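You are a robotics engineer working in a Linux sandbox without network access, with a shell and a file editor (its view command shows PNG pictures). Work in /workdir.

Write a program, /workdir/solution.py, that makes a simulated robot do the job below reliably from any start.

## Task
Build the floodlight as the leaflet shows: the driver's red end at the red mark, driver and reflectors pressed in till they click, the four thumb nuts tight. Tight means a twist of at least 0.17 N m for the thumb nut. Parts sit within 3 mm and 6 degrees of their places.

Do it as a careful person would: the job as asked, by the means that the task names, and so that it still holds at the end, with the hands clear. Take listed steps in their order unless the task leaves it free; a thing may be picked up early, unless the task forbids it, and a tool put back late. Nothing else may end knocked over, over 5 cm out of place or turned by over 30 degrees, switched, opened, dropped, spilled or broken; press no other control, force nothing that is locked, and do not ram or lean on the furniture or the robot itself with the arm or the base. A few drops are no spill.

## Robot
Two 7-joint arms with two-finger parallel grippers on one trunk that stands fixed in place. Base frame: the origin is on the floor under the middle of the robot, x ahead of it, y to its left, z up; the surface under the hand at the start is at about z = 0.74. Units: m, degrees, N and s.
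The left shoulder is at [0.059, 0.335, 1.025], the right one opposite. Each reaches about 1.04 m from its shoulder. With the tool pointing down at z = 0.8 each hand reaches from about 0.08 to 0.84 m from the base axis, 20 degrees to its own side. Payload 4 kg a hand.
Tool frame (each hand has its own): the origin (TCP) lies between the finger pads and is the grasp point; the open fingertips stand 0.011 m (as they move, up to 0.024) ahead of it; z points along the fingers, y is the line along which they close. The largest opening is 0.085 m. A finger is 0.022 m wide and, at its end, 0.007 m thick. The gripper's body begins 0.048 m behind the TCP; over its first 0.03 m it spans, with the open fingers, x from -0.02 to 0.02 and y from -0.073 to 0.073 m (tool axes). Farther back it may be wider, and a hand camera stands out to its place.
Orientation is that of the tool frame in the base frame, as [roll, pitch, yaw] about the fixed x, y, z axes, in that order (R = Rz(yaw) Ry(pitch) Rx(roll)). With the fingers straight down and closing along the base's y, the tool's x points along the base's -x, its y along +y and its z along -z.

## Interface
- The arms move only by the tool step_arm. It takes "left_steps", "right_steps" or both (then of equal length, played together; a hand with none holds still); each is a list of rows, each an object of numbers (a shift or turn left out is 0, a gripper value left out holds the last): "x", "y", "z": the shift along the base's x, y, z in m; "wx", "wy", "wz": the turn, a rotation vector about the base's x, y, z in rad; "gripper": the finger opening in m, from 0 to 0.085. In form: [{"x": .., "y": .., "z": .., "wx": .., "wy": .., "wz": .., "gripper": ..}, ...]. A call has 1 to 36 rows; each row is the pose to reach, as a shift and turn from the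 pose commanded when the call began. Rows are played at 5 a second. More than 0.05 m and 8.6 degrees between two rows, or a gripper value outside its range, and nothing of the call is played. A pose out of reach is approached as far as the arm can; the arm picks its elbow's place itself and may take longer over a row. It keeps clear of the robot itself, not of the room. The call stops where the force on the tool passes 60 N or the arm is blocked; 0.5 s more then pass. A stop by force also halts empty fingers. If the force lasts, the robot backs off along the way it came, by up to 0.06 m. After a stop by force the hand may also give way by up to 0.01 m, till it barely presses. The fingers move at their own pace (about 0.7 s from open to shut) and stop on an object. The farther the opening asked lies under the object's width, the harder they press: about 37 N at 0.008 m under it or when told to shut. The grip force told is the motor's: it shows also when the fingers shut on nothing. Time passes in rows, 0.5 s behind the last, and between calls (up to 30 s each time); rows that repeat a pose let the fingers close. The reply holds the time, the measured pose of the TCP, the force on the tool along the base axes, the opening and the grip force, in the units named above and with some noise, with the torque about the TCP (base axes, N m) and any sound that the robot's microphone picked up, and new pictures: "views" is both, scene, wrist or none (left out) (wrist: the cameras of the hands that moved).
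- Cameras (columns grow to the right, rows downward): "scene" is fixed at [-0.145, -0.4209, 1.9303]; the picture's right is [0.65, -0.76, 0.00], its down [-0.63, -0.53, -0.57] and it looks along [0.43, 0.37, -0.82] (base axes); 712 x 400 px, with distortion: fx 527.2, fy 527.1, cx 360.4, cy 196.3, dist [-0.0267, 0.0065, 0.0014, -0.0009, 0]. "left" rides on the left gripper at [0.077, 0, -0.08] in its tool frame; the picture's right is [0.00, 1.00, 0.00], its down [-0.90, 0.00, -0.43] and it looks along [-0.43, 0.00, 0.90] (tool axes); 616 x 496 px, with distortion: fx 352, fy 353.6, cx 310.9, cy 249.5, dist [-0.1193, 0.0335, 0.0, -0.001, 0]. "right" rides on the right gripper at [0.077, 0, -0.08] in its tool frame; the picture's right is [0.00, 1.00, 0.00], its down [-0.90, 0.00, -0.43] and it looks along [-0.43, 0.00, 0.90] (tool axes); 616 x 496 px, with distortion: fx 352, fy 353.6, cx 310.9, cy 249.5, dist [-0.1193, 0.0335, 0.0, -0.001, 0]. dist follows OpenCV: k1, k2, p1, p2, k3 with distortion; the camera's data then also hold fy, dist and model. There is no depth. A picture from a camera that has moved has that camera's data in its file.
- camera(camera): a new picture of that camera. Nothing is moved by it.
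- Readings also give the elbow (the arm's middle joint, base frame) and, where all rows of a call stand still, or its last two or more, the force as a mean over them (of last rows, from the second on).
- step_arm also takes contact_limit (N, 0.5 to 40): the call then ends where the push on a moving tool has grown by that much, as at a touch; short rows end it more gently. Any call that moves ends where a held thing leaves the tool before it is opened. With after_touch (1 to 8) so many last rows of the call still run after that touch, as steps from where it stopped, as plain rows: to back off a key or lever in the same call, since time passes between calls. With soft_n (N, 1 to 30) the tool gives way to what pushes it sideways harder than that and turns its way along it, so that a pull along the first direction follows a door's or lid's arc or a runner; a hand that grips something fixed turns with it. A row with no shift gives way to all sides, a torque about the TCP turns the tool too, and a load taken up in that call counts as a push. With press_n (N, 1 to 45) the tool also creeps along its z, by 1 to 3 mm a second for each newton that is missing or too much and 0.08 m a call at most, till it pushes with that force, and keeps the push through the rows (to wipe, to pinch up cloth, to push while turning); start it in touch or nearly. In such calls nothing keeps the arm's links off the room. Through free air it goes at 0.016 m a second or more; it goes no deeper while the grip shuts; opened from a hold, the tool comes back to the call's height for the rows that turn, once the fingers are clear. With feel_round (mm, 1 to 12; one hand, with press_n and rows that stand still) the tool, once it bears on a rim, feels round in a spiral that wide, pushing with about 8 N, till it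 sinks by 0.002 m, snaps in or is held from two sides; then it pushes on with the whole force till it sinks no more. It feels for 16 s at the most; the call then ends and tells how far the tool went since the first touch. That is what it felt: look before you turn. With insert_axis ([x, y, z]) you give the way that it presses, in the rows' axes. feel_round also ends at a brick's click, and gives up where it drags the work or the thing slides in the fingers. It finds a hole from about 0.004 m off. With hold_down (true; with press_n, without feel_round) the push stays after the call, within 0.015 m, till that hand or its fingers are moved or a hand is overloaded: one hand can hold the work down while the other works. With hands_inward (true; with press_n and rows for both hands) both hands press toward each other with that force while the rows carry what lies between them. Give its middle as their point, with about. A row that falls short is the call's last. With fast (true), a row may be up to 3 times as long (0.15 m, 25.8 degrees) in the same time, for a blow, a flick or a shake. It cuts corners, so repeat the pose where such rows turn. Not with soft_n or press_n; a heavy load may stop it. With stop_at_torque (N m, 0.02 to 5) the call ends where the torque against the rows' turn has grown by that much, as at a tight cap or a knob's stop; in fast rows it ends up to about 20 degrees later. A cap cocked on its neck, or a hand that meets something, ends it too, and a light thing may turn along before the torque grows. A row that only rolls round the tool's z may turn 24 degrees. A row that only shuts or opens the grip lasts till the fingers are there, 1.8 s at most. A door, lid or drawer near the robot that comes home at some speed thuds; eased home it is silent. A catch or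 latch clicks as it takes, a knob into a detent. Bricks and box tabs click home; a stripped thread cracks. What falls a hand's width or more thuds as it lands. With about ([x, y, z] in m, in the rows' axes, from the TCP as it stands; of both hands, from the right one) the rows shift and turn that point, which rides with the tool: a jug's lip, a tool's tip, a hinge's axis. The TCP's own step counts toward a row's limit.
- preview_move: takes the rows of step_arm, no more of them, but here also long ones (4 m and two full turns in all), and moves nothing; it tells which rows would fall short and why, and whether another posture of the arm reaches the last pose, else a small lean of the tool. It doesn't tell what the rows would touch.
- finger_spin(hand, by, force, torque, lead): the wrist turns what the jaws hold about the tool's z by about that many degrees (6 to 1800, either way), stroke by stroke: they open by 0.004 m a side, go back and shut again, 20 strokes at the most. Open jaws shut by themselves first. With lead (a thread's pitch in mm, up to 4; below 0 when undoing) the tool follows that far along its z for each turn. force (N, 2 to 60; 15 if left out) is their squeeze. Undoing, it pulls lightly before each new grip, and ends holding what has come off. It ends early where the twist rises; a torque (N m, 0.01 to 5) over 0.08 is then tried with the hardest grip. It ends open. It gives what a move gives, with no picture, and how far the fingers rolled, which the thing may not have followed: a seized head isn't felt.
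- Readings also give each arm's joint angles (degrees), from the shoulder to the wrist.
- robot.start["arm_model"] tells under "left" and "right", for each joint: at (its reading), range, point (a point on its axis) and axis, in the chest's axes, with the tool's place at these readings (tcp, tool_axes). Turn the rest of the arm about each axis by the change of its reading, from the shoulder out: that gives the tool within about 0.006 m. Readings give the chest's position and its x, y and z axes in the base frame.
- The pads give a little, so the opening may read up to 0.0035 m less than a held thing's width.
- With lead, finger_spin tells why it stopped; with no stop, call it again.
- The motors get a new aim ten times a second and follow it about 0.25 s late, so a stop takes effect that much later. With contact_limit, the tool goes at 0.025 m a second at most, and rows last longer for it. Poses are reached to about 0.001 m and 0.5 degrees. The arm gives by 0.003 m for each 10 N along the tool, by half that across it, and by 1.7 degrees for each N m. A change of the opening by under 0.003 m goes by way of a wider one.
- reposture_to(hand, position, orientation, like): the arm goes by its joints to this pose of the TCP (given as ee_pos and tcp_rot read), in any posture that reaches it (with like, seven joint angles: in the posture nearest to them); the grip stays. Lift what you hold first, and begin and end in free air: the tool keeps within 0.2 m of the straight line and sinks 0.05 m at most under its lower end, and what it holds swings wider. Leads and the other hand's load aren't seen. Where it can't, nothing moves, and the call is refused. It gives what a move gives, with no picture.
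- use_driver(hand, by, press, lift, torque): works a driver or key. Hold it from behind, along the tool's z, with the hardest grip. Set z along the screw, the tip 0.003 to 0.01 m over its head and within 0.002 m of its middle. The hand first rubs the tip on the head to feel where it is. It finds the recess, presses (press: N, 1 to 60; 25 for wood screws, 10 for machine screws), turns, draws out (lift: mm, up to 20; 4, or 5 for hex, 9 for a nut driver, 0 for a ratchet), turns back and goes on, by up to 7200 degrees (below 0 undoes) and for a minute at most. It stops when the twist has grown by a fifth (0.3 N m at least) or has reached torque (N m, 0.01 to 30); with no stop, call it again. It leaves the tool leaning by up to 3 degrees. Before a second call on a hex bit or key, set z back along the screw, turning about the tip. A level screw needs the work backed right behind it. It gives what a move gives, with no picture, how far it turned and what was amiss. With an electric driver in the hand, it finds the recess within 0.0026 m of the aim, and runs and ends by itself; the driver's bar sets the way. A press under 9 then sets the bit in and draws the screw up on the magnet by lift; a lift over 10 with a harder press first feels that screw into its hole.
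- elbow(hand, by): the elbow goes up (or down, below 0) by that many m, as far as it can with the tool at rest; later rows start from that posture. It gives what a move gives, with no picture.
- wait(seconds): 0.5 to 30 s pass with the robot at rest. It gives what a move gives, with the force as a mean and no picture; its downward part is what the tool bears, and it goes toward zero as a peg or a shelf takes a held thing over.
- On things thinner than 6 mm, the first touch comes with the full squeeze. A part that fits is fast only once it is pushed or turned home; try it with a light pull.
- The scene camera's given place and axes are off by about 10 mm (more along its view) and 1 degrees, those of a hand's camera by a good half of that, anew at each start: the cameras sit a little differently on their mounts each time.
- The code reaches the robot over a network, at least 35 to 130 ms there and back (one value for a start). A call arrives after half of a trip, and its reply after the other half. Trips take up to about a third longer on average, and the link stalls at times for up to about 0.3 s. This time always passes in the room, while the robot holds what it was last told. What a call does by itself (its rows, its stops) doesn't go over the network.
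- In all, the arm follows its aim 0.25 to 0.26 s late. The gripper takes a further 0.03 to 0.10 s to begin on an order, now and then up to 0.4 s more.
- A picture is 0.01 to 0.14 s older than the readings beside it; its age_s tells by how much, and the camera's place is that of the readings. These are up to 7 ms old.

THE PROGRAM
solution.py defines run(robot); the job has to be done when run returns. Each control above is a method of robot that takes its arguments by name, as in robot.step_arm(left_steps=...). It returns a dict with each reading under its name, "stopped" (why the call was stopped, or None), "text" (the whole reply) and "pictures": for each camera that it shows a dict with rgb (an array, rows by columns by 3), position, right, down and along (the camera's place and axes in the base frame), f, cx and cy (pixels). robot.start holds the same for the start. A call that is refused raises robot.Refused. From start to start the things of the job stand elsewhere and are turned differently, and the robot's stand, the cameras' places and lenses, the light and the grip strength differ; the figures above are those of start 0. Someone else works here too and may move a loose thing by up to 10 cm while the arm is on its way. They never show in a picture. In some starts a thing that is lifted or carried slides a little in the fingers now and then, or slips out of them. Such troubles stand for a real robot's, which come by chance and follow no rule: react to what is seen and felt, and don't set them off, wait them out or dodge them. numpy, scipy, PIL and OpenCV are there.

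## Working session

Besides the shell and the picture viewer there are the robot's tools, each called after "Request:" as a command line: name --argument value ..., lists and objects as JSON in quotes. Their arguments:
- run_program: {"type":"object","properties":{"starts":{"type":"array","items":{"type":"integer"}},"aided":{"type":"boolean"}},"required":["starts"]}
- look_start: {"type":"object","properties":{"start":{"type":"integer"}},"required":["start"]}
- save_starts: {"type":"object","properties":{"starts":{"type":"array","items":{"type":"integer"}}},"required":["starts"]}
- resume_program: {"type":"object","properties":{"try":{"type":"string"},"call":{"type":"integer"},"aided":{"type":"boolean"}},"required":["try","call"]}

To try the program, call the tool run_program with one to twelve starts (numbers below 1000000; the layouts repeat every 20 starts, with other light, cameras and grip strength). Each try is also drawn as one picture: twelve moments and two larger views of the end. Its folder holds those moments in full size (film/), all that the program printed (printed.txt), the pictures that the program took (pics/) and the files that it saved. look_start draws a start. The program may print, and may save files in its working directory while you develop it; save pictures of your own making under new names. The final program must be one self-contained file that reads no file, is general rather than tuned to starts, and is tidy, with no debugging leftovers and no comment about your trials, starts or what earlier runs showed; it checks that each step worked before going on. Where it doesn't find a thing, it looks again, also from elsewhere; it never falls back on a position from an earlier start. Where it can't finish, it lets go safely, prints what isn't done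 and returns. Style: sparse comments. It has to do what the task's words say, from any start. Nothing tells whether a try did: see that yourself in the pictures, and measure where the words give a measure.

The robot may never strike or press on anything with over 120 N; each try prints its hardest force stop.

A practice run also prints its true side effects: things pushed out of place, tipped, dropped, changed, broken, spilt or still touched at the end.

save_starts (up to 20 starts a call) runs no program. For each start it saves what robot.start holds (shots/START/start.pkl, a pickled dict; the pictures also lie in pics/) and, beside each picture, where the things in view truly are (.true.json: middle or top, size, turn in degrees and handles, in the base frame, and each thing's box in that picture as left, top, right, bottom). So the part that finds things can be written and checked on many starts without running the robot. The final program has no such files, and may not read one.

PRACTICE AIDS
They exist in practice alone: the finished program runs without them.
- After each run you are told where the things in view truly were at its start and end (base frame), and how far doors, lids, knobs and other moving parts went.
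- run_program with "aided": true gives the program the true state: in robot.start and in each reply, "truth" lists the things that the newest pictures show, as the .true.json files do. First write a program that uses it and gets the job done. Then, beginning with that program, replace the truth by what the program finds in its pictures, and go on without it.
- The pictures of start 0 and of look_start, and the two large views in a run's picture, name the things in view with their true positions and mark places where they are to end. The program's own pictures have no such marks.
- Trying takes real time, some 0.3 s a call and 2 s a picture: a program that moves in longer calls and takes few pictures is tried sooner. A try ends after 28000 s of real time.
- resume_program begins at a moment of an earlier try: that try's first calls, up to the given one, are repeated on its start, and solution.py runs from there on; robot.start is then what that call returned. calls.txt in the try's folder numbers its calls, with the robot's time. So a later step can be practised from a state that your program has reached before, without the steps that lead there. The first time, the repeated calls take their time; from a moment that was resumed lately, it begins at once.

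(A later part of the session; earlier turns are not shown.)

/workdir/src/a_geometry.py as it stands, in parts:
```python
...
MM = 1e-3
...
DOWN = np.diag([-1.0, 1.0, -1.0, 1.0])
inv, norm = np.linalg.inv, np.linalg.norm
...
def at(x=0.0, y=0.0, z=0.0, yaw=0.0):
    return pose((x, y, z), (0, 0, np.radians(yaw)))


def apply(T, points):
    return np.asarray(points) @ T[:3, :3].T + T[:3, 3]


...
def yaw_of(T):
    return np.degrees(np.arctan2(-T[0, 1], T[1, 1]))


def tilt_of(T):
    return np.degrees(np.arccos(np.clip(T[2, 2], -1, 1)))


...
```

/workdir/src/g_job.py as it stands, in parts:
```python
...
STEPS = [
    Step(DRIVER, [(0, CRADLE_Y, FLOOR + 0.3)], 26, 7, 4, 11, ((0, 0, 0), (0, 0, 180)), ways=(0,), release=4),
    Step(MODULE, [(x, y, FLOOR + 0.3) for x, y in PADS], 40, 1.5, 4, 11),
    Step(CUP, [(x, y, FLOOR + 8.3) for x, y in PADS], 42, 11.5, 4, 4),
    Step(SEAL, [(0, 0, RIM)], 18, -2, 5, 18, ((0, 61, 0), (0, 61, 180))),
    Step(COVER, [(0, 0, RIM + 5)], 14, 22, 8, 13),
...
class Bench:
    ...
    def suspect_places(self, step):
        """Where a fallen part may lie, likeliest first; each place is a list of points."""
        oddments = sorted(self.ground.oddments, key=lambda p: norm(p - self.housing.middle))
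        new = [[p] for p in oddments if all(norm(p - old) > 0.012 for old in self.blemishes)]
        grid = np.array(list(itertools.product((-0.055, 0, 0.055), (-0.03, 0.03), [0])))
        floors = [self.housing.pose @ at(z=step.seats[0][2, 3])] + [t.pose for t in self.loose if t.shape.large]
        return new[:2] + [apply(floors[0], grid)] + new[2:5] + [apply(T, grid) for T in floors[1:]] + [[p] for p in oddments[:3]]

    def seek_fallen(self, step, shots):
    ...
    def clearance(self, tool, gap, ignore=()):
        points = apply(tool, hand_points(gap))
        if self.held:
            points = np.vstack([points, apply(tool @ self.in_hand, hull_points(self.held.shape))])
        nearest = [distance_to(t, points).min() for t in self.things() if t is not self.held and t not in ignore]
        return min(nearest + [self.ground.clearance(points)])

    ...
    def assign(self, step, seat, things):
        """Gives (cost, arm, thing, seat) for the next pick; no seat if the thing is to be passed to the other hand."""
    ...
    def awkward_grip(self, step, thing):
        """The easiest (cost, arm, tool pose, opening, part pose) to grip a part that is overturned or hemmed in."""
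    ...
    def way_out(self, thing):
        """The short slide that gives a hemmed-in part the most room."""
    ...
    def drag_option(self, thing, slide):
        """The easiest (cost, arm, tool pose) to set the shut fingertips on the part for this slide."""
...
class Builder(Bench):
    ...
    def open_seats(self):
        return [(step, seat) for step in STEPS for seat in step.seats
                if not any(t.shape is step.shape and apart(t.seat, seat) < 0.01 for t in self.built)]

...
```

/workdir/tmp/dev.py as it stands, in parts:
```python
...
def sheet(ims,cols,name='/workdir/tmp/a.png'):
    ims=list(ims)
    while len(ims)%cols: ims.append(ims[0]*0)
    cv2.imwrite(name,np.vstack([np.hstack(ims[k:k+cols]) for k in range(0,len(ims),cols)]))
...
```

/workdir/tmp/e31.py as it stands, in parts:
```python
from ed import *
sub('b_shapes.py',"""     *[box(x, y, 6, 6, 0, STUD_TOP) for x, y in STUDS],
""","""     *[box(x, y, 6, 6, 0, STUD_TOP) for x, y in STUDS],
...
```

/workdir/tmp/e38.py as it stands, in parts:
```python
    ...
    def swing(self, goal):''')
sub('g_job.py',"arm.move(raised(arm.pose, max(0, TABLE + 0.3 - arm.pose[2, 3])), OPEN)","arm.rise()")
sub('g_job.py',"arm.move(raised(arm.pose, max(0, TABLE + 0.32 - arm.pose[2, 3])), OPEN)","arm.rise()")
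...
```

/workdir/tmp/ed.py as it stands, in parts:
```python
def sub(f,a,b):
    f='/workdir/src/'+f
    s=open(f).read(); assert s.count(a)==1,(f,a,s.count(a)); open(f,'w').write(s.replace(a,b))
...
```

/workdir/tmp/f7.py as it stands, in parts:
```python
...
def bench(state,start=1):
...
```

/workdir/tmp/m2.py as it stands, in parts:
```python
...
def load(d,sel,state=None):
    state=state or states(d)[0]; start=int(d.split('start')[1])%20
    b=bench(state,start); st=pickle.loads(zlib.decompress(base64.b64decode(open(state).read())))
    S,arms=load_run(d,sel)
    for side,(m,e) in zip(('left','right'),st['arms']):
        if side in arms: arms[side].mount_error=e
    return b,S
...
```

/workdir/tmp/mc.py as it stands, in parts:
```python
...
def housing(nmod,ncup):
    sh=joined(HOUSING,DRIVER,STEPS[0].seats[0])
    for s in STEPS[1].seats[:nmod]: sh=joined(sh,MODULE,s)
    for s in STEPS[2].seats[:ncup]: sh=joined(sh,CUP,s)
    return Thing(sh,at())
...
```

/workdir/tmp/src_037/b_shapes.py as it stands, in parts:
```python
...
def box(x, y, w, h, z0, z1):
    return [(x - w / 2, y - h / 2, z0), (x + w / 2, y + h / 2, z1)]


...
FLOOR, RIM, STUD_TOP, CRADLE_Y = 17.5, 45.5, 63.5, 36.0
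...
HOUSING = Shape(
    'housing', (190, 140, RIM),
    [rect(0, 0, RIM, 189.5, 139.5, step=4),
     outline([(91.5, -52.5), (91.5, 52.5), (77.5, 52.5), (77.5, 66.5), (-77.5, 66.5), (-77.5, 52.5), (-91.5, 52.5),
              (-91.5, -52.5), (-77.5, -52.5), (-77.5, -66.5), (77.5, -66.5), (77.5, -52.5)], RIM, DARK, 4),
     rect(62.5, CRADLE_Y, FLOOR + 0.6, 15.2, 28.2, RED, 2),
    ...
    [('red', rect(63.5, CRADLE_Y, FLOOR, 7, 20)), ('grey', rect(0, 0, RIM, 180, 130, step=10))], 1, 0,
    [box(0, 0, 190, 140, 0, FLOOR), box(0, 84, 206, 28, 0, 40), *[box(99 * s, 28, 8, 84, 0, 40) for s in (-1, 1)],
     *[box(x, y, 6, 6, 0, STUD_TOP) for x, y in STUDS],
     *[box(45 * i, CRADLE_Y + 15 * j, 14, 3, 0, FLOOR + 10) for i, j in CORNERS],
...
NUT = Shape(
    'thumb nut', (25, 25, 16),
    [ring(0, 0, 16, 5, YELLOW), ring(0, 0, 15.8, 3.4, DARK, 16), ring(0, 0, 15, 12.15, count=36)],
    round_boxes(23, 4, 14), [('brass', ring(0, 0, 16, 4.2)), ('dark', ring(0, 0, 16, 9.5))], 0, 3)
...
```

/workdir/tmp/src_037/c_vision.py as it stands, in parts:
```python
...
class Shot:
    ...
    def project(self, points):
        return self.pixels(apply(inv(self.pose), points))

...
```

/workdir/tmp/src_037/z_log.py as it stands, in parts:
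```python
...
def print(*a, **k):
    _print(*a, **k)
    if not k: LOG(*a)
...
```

View /workdir/tmp/a.png

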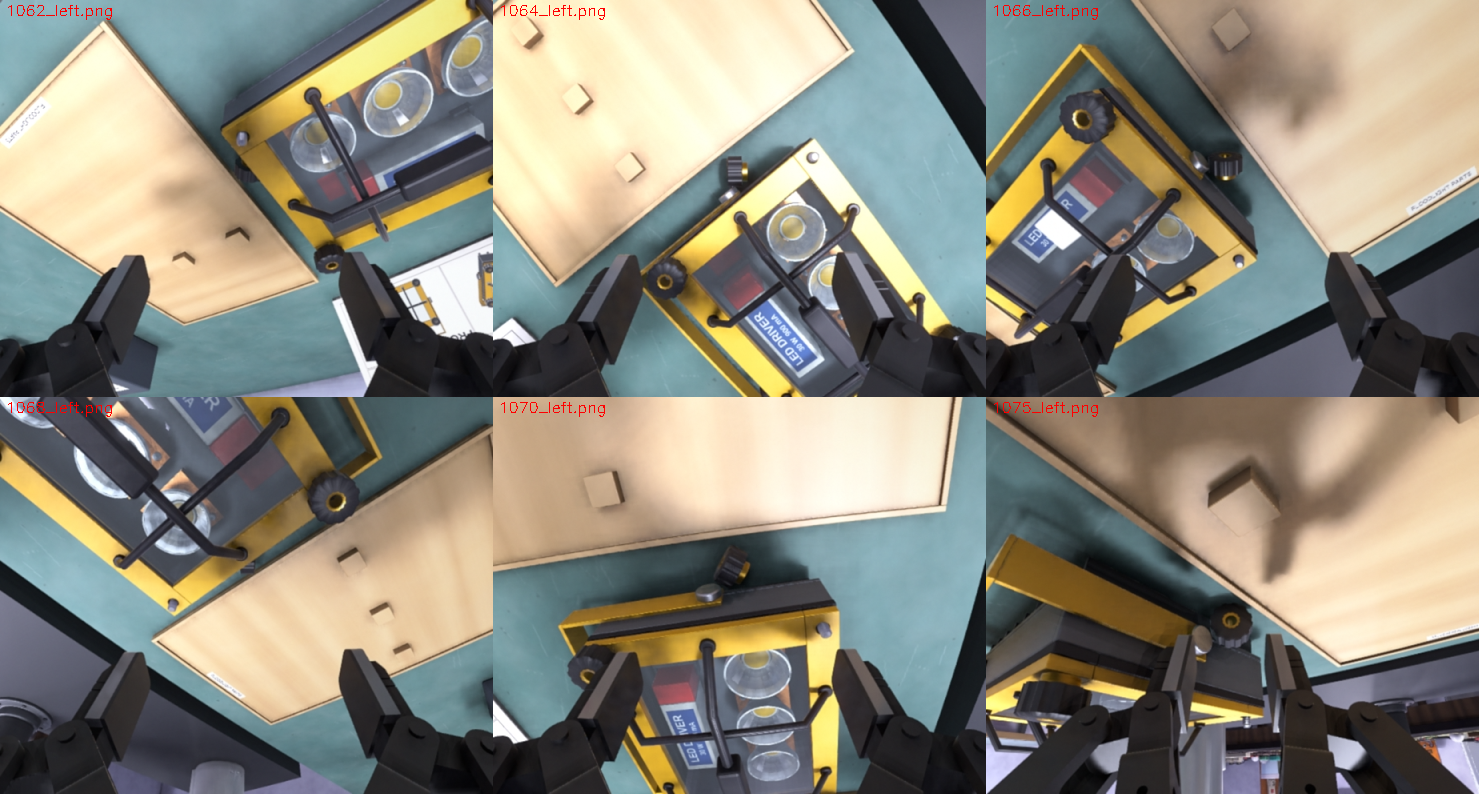

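```bash
cd /workdir/tmp; cat > t10.py <<'EOF'
from m2 import *
b=bench('/workdir/tmp/st/state582.txt',11)
st=STEPS[5]; t=[t for t in b.loose if t.shape is NUT][0]
seat=b.open_seats()[0][1]; H=b.housing.pose
print(H[:3,3],yaw_of(H), apply(inv(H),(0.378,0.013,0.753))*1000)
def test(name):
    t0=time.time(); cost,arm,_,bf=b.assign(st,seat,[t]); t1=time.time()
    aw=b.awkward_grip(st,t); t2=time.time()
    sl=b.way_out(t); d=b.drag_option(t,sl); t3=time.time()
    print(name,'plain',round(cost,1),'awk',round(aw[0],1),*((aw[1].side,'lean',round(tilt_of(aw[2]@DOWN)),'yawH',round(yaw_of(inv(H)@aw[2])),'open',round(aw[3]*1000),'room',round(b.clearance(aw[2],aw[3],[t])*1000,1)) if len(aw)>1 else ()),
      '| drag',round(d[0],1),(H[:3,:3].T@sl[:3,3]*1000).round()[:2],'lean',round(tilt_of(d[2]@DOWN)),'| t',round(t1-t0,1),round(t2-t1,1),round(t3-t2,1),flush=True)
dev.LOG=lambda *a:None
for x,y,yaw,rest in ((112,-22,60,2),(112,-22,90,2),(112,-22,0,2),(108,-30,0,0),(108,-30,0,4),(0,-83,0,0),(0,-83,0,2),(0,-79,90,2),(0,84,0,0),(0,84,0,2)):
    t.pose=H@at(x*MM,y*MM,0,yaw)@NUT.rests[rest]
    test((x,y,yaw,rest))
EOF
python3 t10.py
```

```text
[0.39 0.12 0.74] -88.16279030492433 [109.44 -15.25  13.22]
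(112, -22, 60, 2) plain inf awk 10.4 right lean 0 yawH -2 open 28 room 6.0 | drag 3.6 [ -1. -30.] lean 15 | t 0.0 9.2 2.3
(112, -22, 90, 2) plain inf awk 10.4 right lean 0 yawH -2 open 21 room 6.0 | drag 2.2 [  3. -14.] lean 0 | t 0.0 10.5 2.4
(112, -22, 0, 2) plain inf awk 4.2 left lean 40 yawH 180 open 33 room 1.3 | drag 1.7 [30. -1.] lean 0 | t 0.0 2.3 2.4
(108, -30, 0, 0) plain 17.3 awk 13.9 right lean 0 yawH 0 open 33 room -0.7 | drag 2.4 [  7. -29.] lean 0 | t 1.5 15.2 1.7
(108, -30, 0, 4) plain inf awk 17.7 left lean 0 yawH 178 open 29 room 0.1 | drag 2.4 [  7. -29.] lean 0 | t 0.0 9.6 1.6
(0, -83, 0, 0) plain 16.3 awk 1.7 right lean 15 yawH 80 open 33 room 5.3 | drag 1.7 [-22. -21.] lean 0 | t 1.0 5.3 1.7
(0, -83, 0, 2) plain inf awk 9.2 right lean 15 yawH 88 open 21 room 8.8 | drag 1.7 [-22. -21.] lean 0 | t 0.0 5.9 1.7
(0, -79, 90, 2) plain inf awk 4.4 right lean 15 yawH 90 open 33 room 3.2 | drag 4.2 [-22. -21.] lean 0 | t 0.0 1.9 2.4
(0, 84, 0, 0) plain 50.1 awk 44.3 left lean 40 yawH -160 open 33 room -10.4 | drag 54.2 [ 1. 30.] lean 0 | t 1.5 18.9 1.8
(0, 84, 0, 2) plain inf awk 40.6 left lean 20 yawH -180 open 33 room -8.7 | drag 51.3 [ 1. 30.] lean 0 | t 0.0 8.4 2.7
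```

```bash
cd /workdir/tmp; cat dev.py | head -60; cat > t11.py <<'EOF'
from m2 import *
d='030_start71'
b,S=load(d,range(13,23))
H=b.housing.pose
ims=[]
def bx(im,s,B,col,z):
    c=np.array(list(itertools.product(*B.T))); P=s.project(apply(H,c))*z
    for i in range(8):
        for j in range(i):
            if bin(i^j).count('1')==1:
                L=s.project(apply(H,np.linspace(c[i],c[j],12)))*z+z/2-.5
                cv2.polylines(im,[L.round().astype(np.int32)],False,col,1)
for s in S[:5]+S[7:8]:
    z=2.5; im=cv2.resize(s.rgb.clip(0,255).astype(np.uint8)[...,::-1],None,fx=z,fy=z,interpolation=cv2.INTER_CUBIC)
    for B in HOUSING.bulk[1:4]: bx(im,s,B,(255,0,255),z)
    c=(s.project(apply(H,(0,.02,.02)))*z).astype(int); im=cv2.copyMakeBorder(im,500,500,500,500,0)[c[1]+500-420:c[1]+500+420,c[0]+500-480:c[0]+500+480]
    ims.append(im)
sheet(ims[:4],2)
EOF
python3 t11.py
```

```text
import glob,pickle,types,sys
for _f in sorted(glob.glob('/workdir/src/[a-y]_*.py')): exec(compile(open(_f).read(),_f,'exec'))
class FakeArm:
    def __init__(s,side='left',err=None):
        s.side=side; s.gap=.085; s.mount=np.eye(4); s.mount[:3]=np.c_[[0,1,0],[-.9026,0,-.4305],[-.4305,0,.9026],[.077,0,-.08]]
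        s.mount_error=np.eye(4) if err is None else pose(err[:3]*1e-3,err[3:6]*1e-3); s.held=None; s.balance=1; s.pose=np.eye(4)
def shot(f,arm):
    d=pickle.load(open(f,'rb')); arm.gap=d['read'][arm.side+'_finger_gap']; return Shot(d,arm)
def files(r): return sorted(glob.glob(f'/workdir/runs/{r:03d}_*/v*pkl'))
def bgr(s): return s.rgb.clip(0,255).astype(np.uint8)[:,:,::-1].copy()
def sheet(ims,cols,name='/workdir/tmp/a.png'):
    ims=list(ims)
    while len(ims)%cols: ims.append(ims[0]*0)
    cv2.imwrite(name,np.vstack([np.hstack(ims[k:k+cols]) for k in range(0,len(ims),cols)]))
np.set_printoptions(suppress=True,linewidth=170,precision=2)
def overlay(s,things,others=(),zoom=1,crop=None):
    im=cv2.resize(bgr(s),None,fx=zoom,fy=zoom,interpolation=cv2.INTER_CUBIC); allp=[]
    for t in things:
        l,uv,n,e=visible_edges(s,t,others)
        if len(uv)<1: continue
        m,st=find_edges(s,uv,n,e,2.0); allp.append(uv)
        for p,a,b in zip(uv,m,st): cv2.circle(im,tuple((((p+.5)*zoom-.5)*16).round().astype(int)),int(10+4*zoom),(0,255,0) if b>2.5 and abs(a)<1 else (255,0,255),-1,cv2.LINE_AA,4)
    if crop:
        c=(np.vstack(allp).mean(0) if allp else np.array([308,248]))*zoom
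        im=cv2.getRectSubPix(im,crop,tuple(c.round()))
    return im
def load_run(d,sel=None):
    arms={}; S=[]
    for side in ('left','right'):
        F=sorted(glob.glob(f'/workdir/runs/{d}/v*{side}.pkl'))
        if F: arms[side]=FakeArm(side); arms[side].balance=colour_balance(cv2.imdecode(pickle.load(open(F[0],'rb'))['rgb'],1))
    for i,f in enumerate(sorted(glob.glob(f'/workdir/runs/{d}/v*pkl'))):
        if sel is not None and i+1 not in sel: continue
        e=pickle.load(open(f,'rb')); e['rgb']=cv2.imdecode(e['rgb'],1); a=arms.setdefault(e['side'],FakeArm(e['side'])); a.mount=e['mount']; a.mount_error=e['err']; a.gap=e['read'][a.side+'_finger_gap']
        s=Shot(e,a); s.truth=e['truth']; s.n=i+1; S.append(s)
    return S,arms
NAMES={'floodlight housing':HOUSING,'led module':MODULE,'seal frame':SEAL,'glazed cover':COVER,'led driver':DRIVER,'reflector cup':CUP,'thumb nut':NUT}
def true_things(start):
    T={}
    import json
    for c in ('scene','left','right'):
        for t in json.load(open(f'/workdir/shots/{start%20}/pics/000_{c}.true.json'))['things']:
            if t['name'] in NAMES:
                th=Thing(NAMES[t['name']],at(*t['centre'],t['yaw'])@at(0,-.014*(t['name']=='floodlight housing'),-t['size'][2]/2)); th.tilt=t['tilt']; T[tuple(t['centre'])]=th
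    return list(T.values())Traceback (most recent call last):
  File "/workdir/tmp/t11.py", line 18, in <module>
    sheet(ims[:4],2)
    ~~~~~^^^^^^^^^^^
  File "/workdir/tmp/dev.py", line 14, in sheet
    cv2.imwrite(name,np.vstack([np.hstack(ims[k:k+cols]) for k in range(0,len(ims),cols)]))
                                ~~~~~~~~~^^^^^^^^^^^^^^^
    return _nx.concatenate(arrs, 1, dtype=dtype, casting=casting)
           ~~~~~~~~~~~~~~~^^^^^^^^^^^^^^^^^^^^^^^^^^^^^^^^^^^^^^^
ValueError: all the input array dimensions except for the concatenation axis must match exactly, but along dimension 0, the array at index 0 has size 840 and the array at index 1 has size 0
```

View /workdir/tmp/a.png

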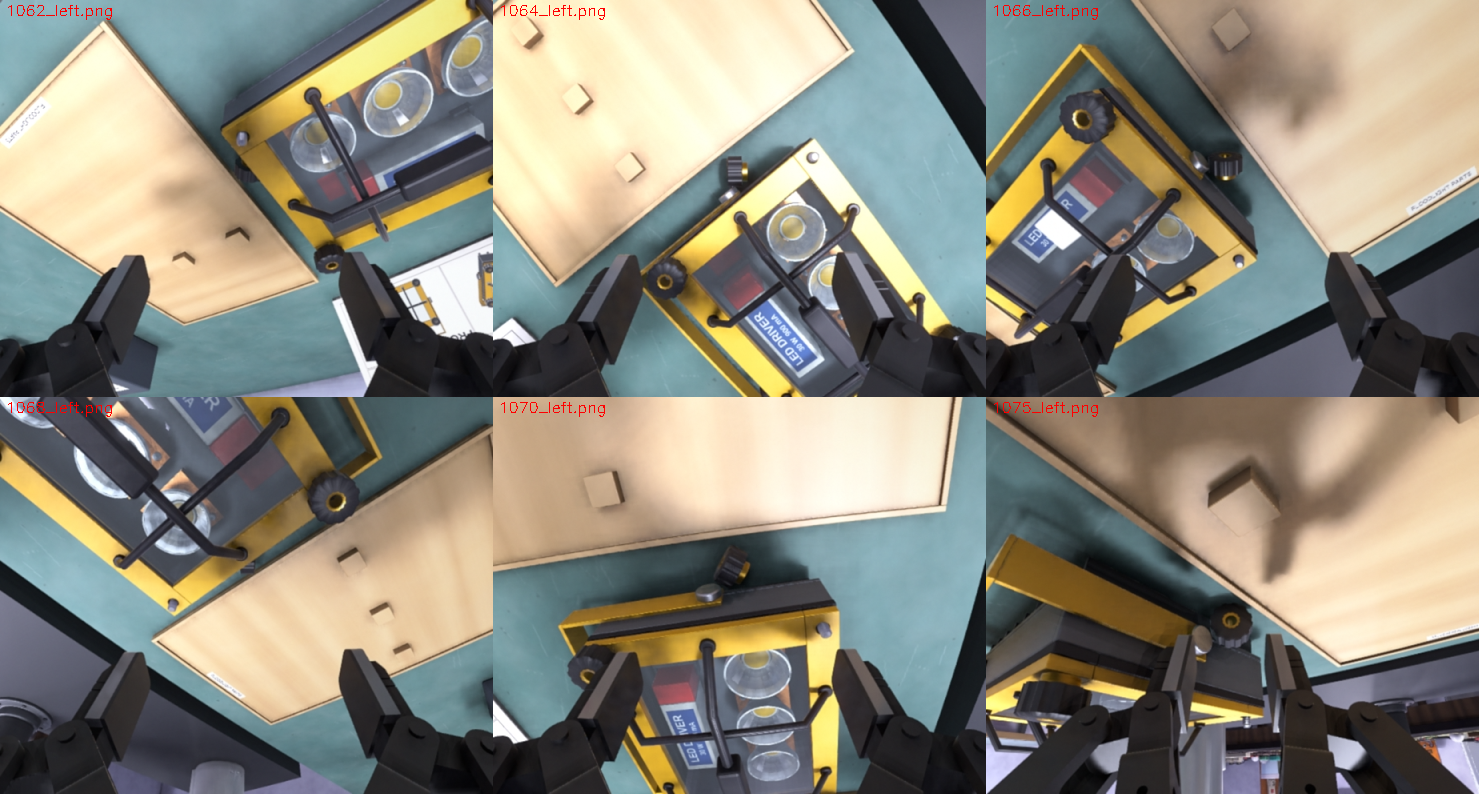

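```bash
cd /workdir/tmp; cat > t11.py <<'EOF'
from m2 import *
d='030_start71'
b,S=load(d,range(13,23))
H=b.housing.pose
ims=[]
def bx(im,s,B,col,z):
    c=np.array(list(itertools.product(*B.T))); P=s.project(apply(H,c))*z
    for i in range(8):
        for j in range(i):
            if bin(i^j).count('1')==1:
                L=s.project(apply(H,np.linspace(c[i],c[j],12)))*z+z/2-.5
                cv2.polylines(im,[L.round().astype(np.int32)],False,col,1)
BB=np.array(eval(sys.argv[1]))*MM if len(sys.argv)>1 else HOUSING.bulk[1:4]
for s in S[5:9]:
    z=2.3; im=cv2.resize(bgr(s),None,fx=z,fy=z,interpolation=cv2.INTER_CUBIC)
    for B in BB: bx(im,s,B,(255,0,255),z)
    im=cv2.getRectSubPix(im,(900,760),tuple(s.project(apply(H,(0,.02,.02)))*z))
    ims.append(im)
sheet(ims[:4],2)
EOF
python3 t11.py
```

```text
(no output)
```

View /workdir/tmp/a.png

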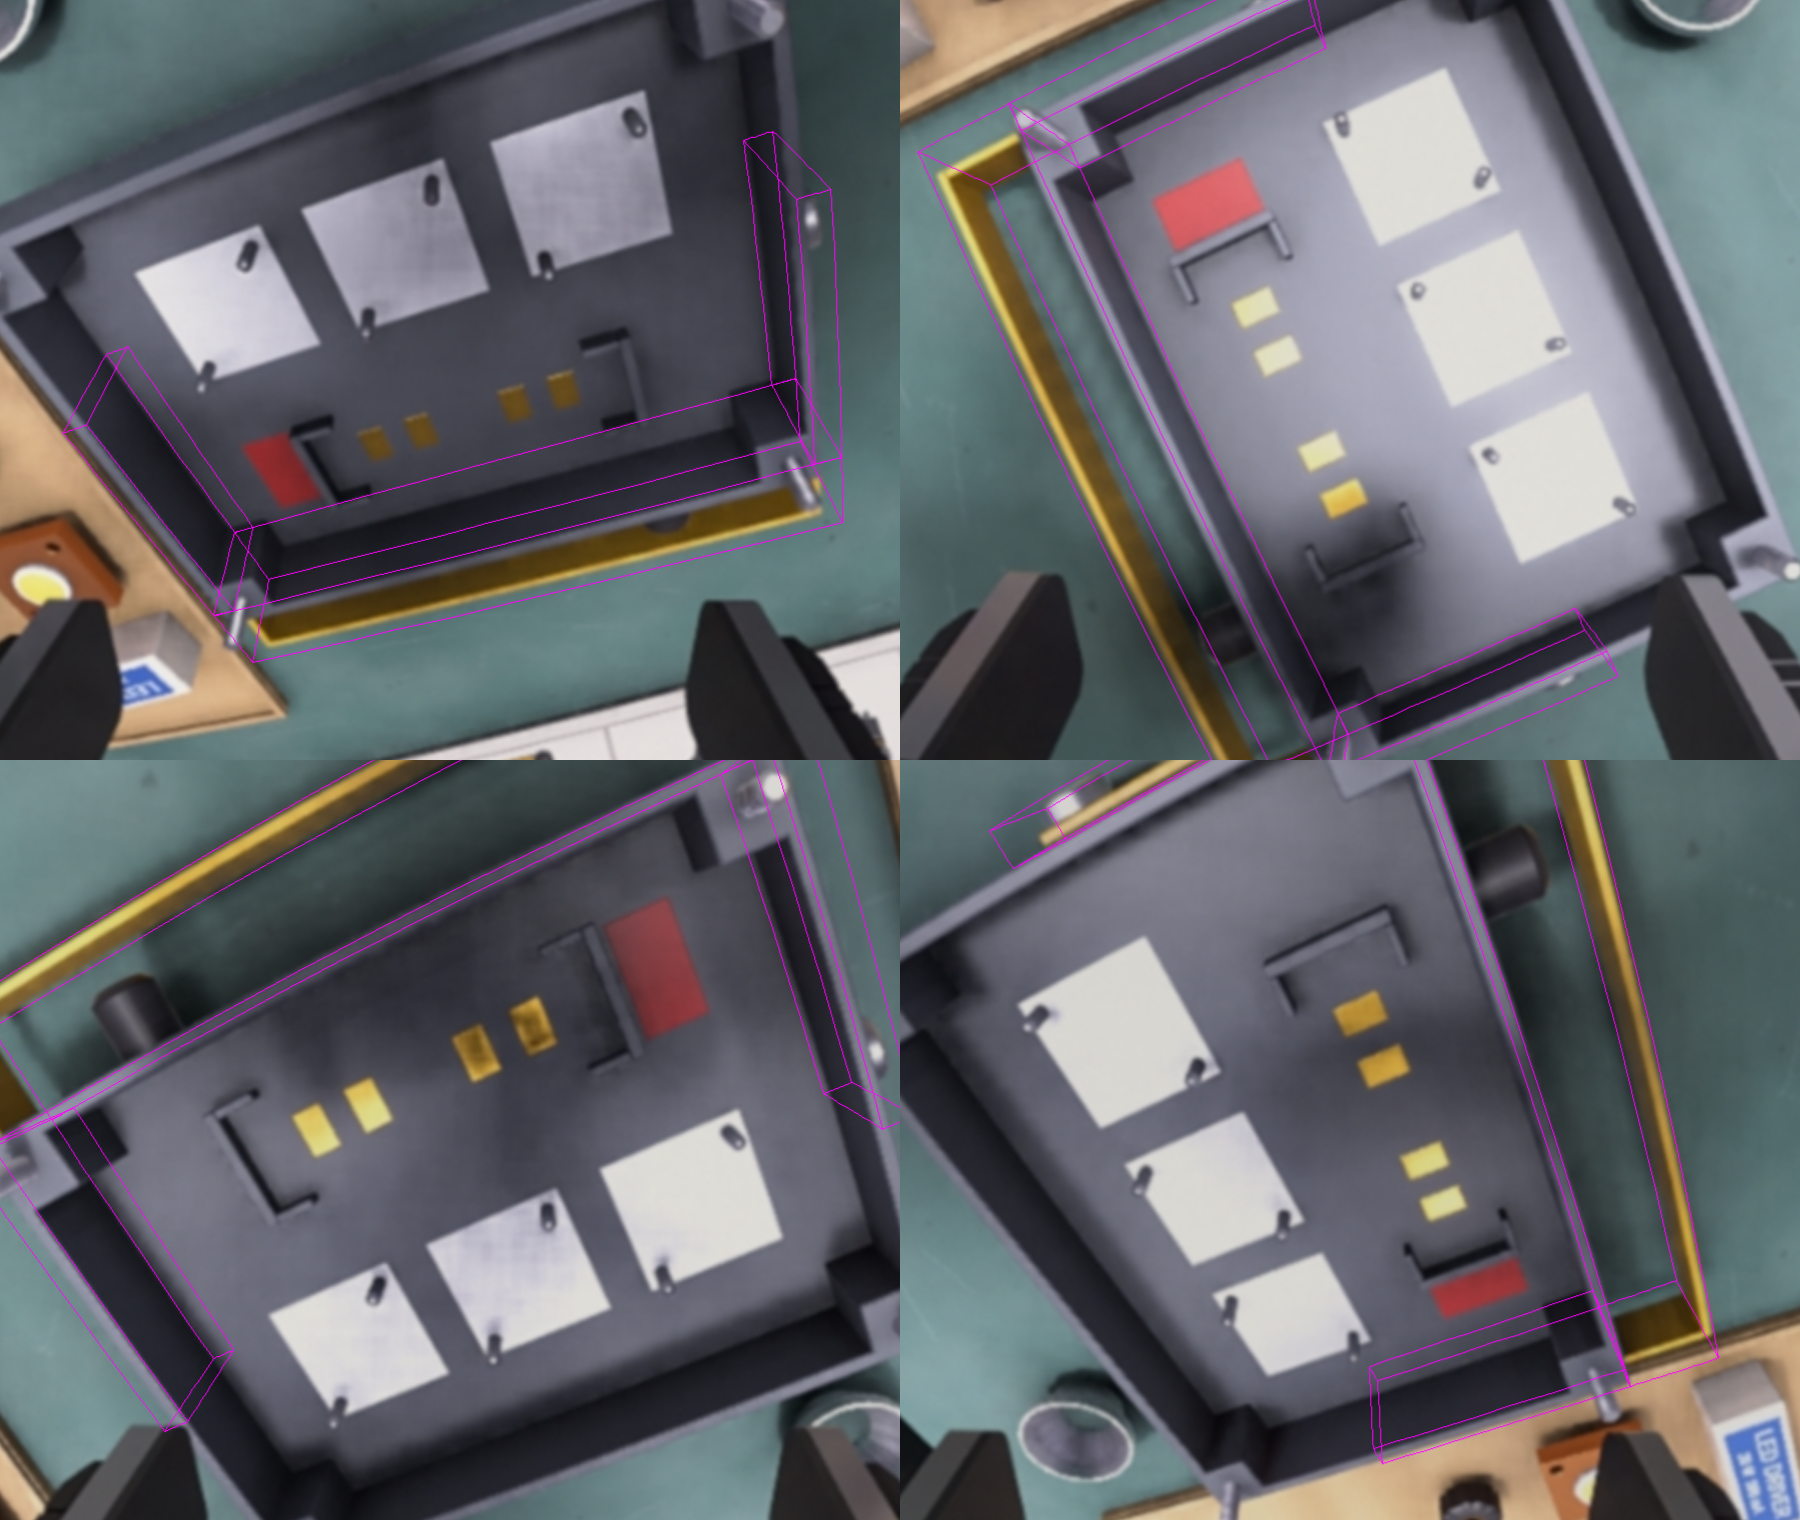

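```bash
cd /workdir/tmp; sed -i 's/S\[5:9\]/S[6:10]/; s/(900,760)/(800,700)/; s/z=2.3;/z=1.9;/; s/(0,.02,.02)/(0,.04,.02)/' t11.py; python3 t11.py "[box(0,96.5,199,3,10,34),box(98,43,3,110,10,34),box(-98,43,3,110,10,34),box(101.5,0,4,14,15,29),box(-101.5,0,4,14,15,29),box(-60,78,16,16,20,36)]"
```

```text
(no output)
```

View /workdir/tmp/a.png

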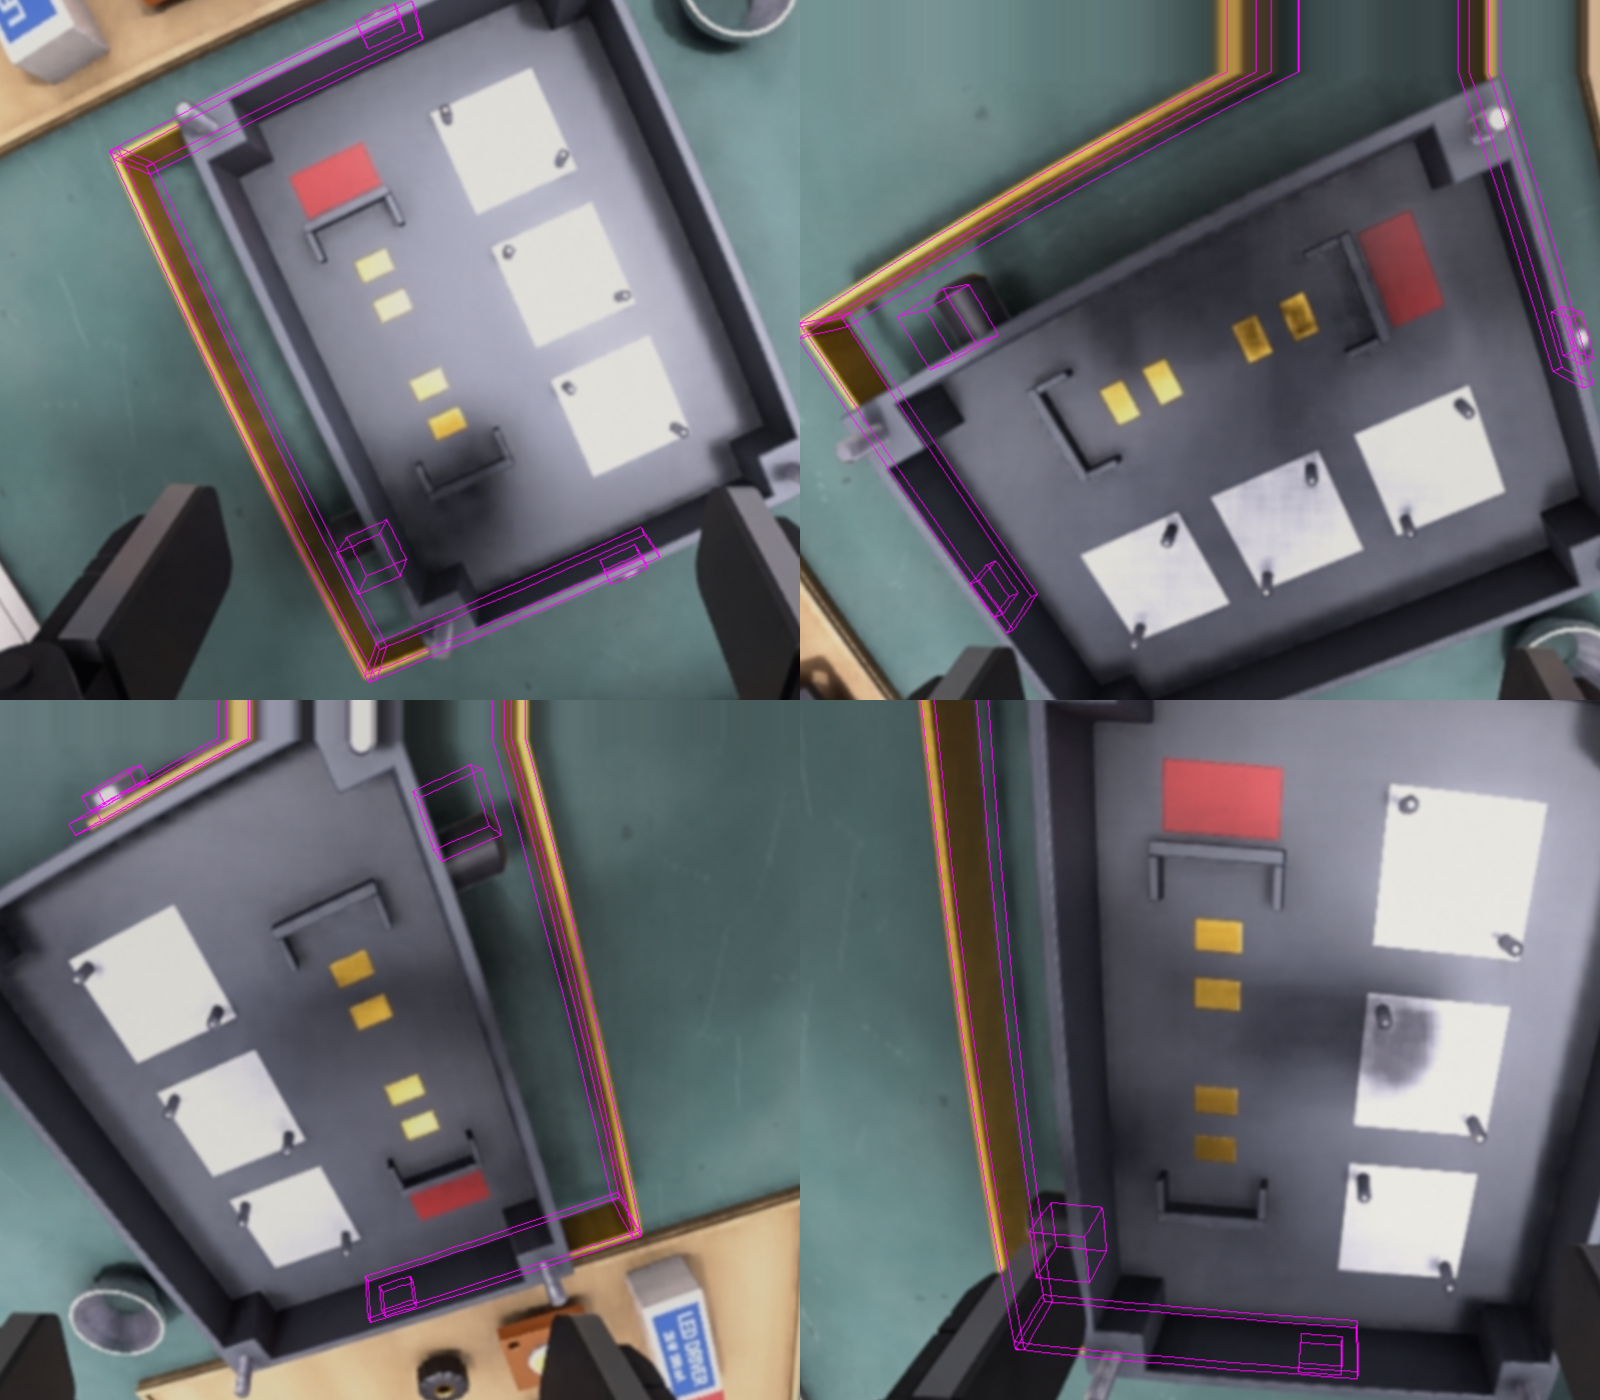

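```bash
cd /workdir/tmp; cat ed.py; cat > e39.py <<'EOF'
from ed import *
sub('b_shapes.py',"""[box(0, 0, 190, 140, 0, FLOOR), box(0, 84, 206, 28, 0, 40), *[box(99 * s, 28, 8, 84, 0, 40) for s in (-1, 1)],
""","""[box(0, 0, 190, 140, 0, FLOOR), box(0, 96.5, 200, 3, 0, 38), box(-50, 79, 18, 18, 0, 38),
     *[box(97.5 * s, 43, 5, 110, 0, 38) for s in (-1, 1)], *[box(101 * s, 0, 6, 18, 0, 35) for s in (-1, 1)],
""")
sub('g_job.py',"""        return new[:2] + [apply(floors[0], grid)] + new[2:5] + [apply(T, grid) for T in floors[1:]] + [[p] for p in oddments[:3]]
""","""        in_bracket = apply(self.housing.pose, [(x, 0.082, 0) for x in (-0.055, 0, 0.055)])
        return [*new[:2], apply(floors[0], grid), *new[2:5], *(apply(T, grid) for T in floors[1:]), in_bracket,
                *([p] for p in oddments[:3])]
""")
EOF
python3 e39.py; python3 t10.py; grep -n "def blocked" -A22 ../src/c_vision.py; grep -n "def in_sight" -A22 ../src/c_vision.py; grep -n "class Thing" -A40 ../src/*.py
```

```text
def sub(f,a,b):
    f='/workdir/src/'+f
    s=open(f).read(); assert s.count(a)==1,(f,a,s.count(a)); open(f,'w').write(s.replace(a,b))
def between(f,a,b,new):
    f='/workdir/src/'+f
    s=open(f).read(); i=s.index(a); j=s.index(b,i+1); open(f,'w').write(s[:i]+new+s[j:])
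[0.39 0.12 0.74] -88.16279030492433 [109.44 -15.25  13.22]
(112, -22, 60, 2) plain inf awk 10.6 right lean 0 yawH -2 open 28 room 5.4 | drag 2.1 [ 2. -8.] lean 0 | t 0.0 10.7 1.8
(112, -22, 90, 2) plain inf awk 10.6 right lean 0 yawH -2 open 21 room 5.3 | drag 2.0 [ 4. -7.] lean 0 | t 0.0 8.1 2.7
(112, -22, 0, 2) plain inf awk 5.5 left lean 40 yawH 180 open 33 room 0.7 | drag 1.7 [30. -1.] lean 0 | t 0.0 3.3 2.7
(108, -30, 0, 0) plain 17.3 awk 13.9 right lean 0 yawH 0 open 33 room -0.7 | drag 2.2 [ 8. -0.] lean 0 | t 1.7 17.2 2.0
(108, -30, 0, 4) plain inf awk 17.7 left lean 0 yawH 178 open 29 room 0.1 | drag 2.4 [  7. -29.] lean 0 | t 0.0 10.8 1.6
(0, -83, 0, 0) plain 16.3 awk 1.7 right lean 15 yawH 80 open 33 room 5.3 | drag 1.7 [-22. -21.] lean 0 | t 1.0 5.2 1.6
(0, -83, 0, 2) plain inf awk 9.2 right lean 15 yawH 88 open 21 room 8.8 | drag 1.7 [-22. -21.] lean 0 | t 0.0 5.6 1.7
(0, -79, 90, 2) plain inf awk 4.4 right lean 15 yawH 90 open 33 room 3.2 | drag 4.2 [-22. -21.] lean 0 | t 0.0 1.8 1.6
(0, 84, 0, 0) plain 15.6 awk 15.1 left lean 0 yawH 100 open 33 room -1.0 | drag 10.6 [ 1. 30.] lean 0 | t 1.2 14.2 1.7
(0, 84, 0, 2) plain inf awk 17.1 right lean 0 yawH 88 open 21 room 0.1 | drag 10.2 [ 1. 30.] lean 0 | t 0.0 6.7 1.6
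119:def in_sight(shot, thing, points, others):
120-    """Indices of those of the thing's points that nothing known hides in the shot."""
121-    world = apply(thing.pose, points)
122-    local = apply(inv(shot.pose), world)
123-    keep = np.flatnonzero(shot.inside(shot.pixels(local)) & (local[:, 2] > 0.03))
124-    covers = [(shot.tool, finger_boxes(shot.gap)), (thing.pose, thing.looks.boxes)]
125-    covers += [(o.pose, o.shape.boxes) for o in others
126-               if o is not thing and apart(o.pose, thing.pose) < o.shape.radius + thing.shape.radius + 0.05]
127-    for where, boxes in covers:
128-        if len(keep):
129-            T = inv(where)
130-            keep = keep[~blocked(apply(T, shot.pose[:3, 3]), apply(T, world[keep]), boxes)]
131-    return keep
132-
133-
134-def paint_match(shot, thing, others=()):
135-    """The share of the thing's worst-matching colour that the shot shows where it should be."""
136-    shares = []
137-    for colour, points in thing.looks.paint:
138-        seen = points[in_sight(shot, thing, points, others)]
139-        if len(seen) > 3:
140-            shares.append(coloured(sample(shot.rgb, shot.project(apply(thing.pose, seen))), colour).mean())
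141-    return min(shares, default=0.0)
../src/c_vision.py:97:class Thing:
../src/c_vision.py-98-    def __init__(self, shape, where):
../src/c_vision.py-99-        self.shape, self.pose = shape, where
../src/c_vision.py-100-        self.seat = None  # its pose in the housing, once it is built in
../src/c_vision.py-101-
../src/c_vision.py-102-    @property
../src/c_vision.py-103-    def middle(self):
../src/c_vision.py-104-        return apply(self.pose, (0, 0, self.shape.size[2] / 2))
../src/c_vision.py-105-
../src/c_vision.py-106-    @property
../src/c_vision.py-107-    def foot(self):
../src/c_vision.py-108-        return apply(self.pose, hull_points(self.shape))[:, 2].min()
../src/c_vision.py-109-
../src/c_vision.py-110-    @property
../src/c_vision.py-111-    def overturned(self):
../src/c_vision.py-112-        return tilt_of(self.pose) > 40
../src/c_vision.py-113-
../src/c_vision.py-114-    @property
../src/c_vision.py-115-    def looks(self):
../src/c_vision.py-116-        return self.shape.fallen if self.overturned else self.shape
../src/c_vision.py-117-
../src/c_vision.py-118-
../src/c_vision.py-119-def in_sight(shot, thing, points, others):
../src/c_vision.py-120-    """Indices of those of the thing's points that nothing known hides in the shot."""
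../src/c_vision.py-121-    world = apply(thing.pose, points)
../src/c_vision.py-122-    local = apply(inv(shot.pose), world)
../src/c_vision.py-123-    keep = np.flatnonzero(shot.inside(shot.pixels(local)) & (local[:, 2] > 0.03))
../src/c_vision.py-124-    covers = [(shot.tool, finger_boxes(shot.gap)), (thing.pose, thing.looks.boxes)]
../src/c_vision.py-125-    covers += [(o.pose, o.shape.boxes) for o in others
../src/c_vision.py-126-               if o is not thing and apart(o.pose, thing.pose) < o.shape.radius + thing.shape.radius + 0.05]
../src/c_vision.py-127-    for where, boxes in covers:
../src/c_vision.py-128-        if len(keep):
../src/c_vision.py-129-            T = inv(where)
../src/c_vision.py-130-            keep = keep[~blocked(apply(T, shot.pose[:3, 3]), apply(T, world[keep]), boxes)]
../src/c_vision.py-131-    return keep
../src/c_vision.py-132-
../src/c_vision.py-133-
../src/c_vision.py-134-def paint_match(shot, thing, others=()):
../src/c_vision.py-135-    """The share of the thing's worst-matching colour that the shot shows where it should be."""
../src/c_vision.py-136-    shares = []
../src/c_vision.py-137-    for colour, points in thing.looks.paint:
```

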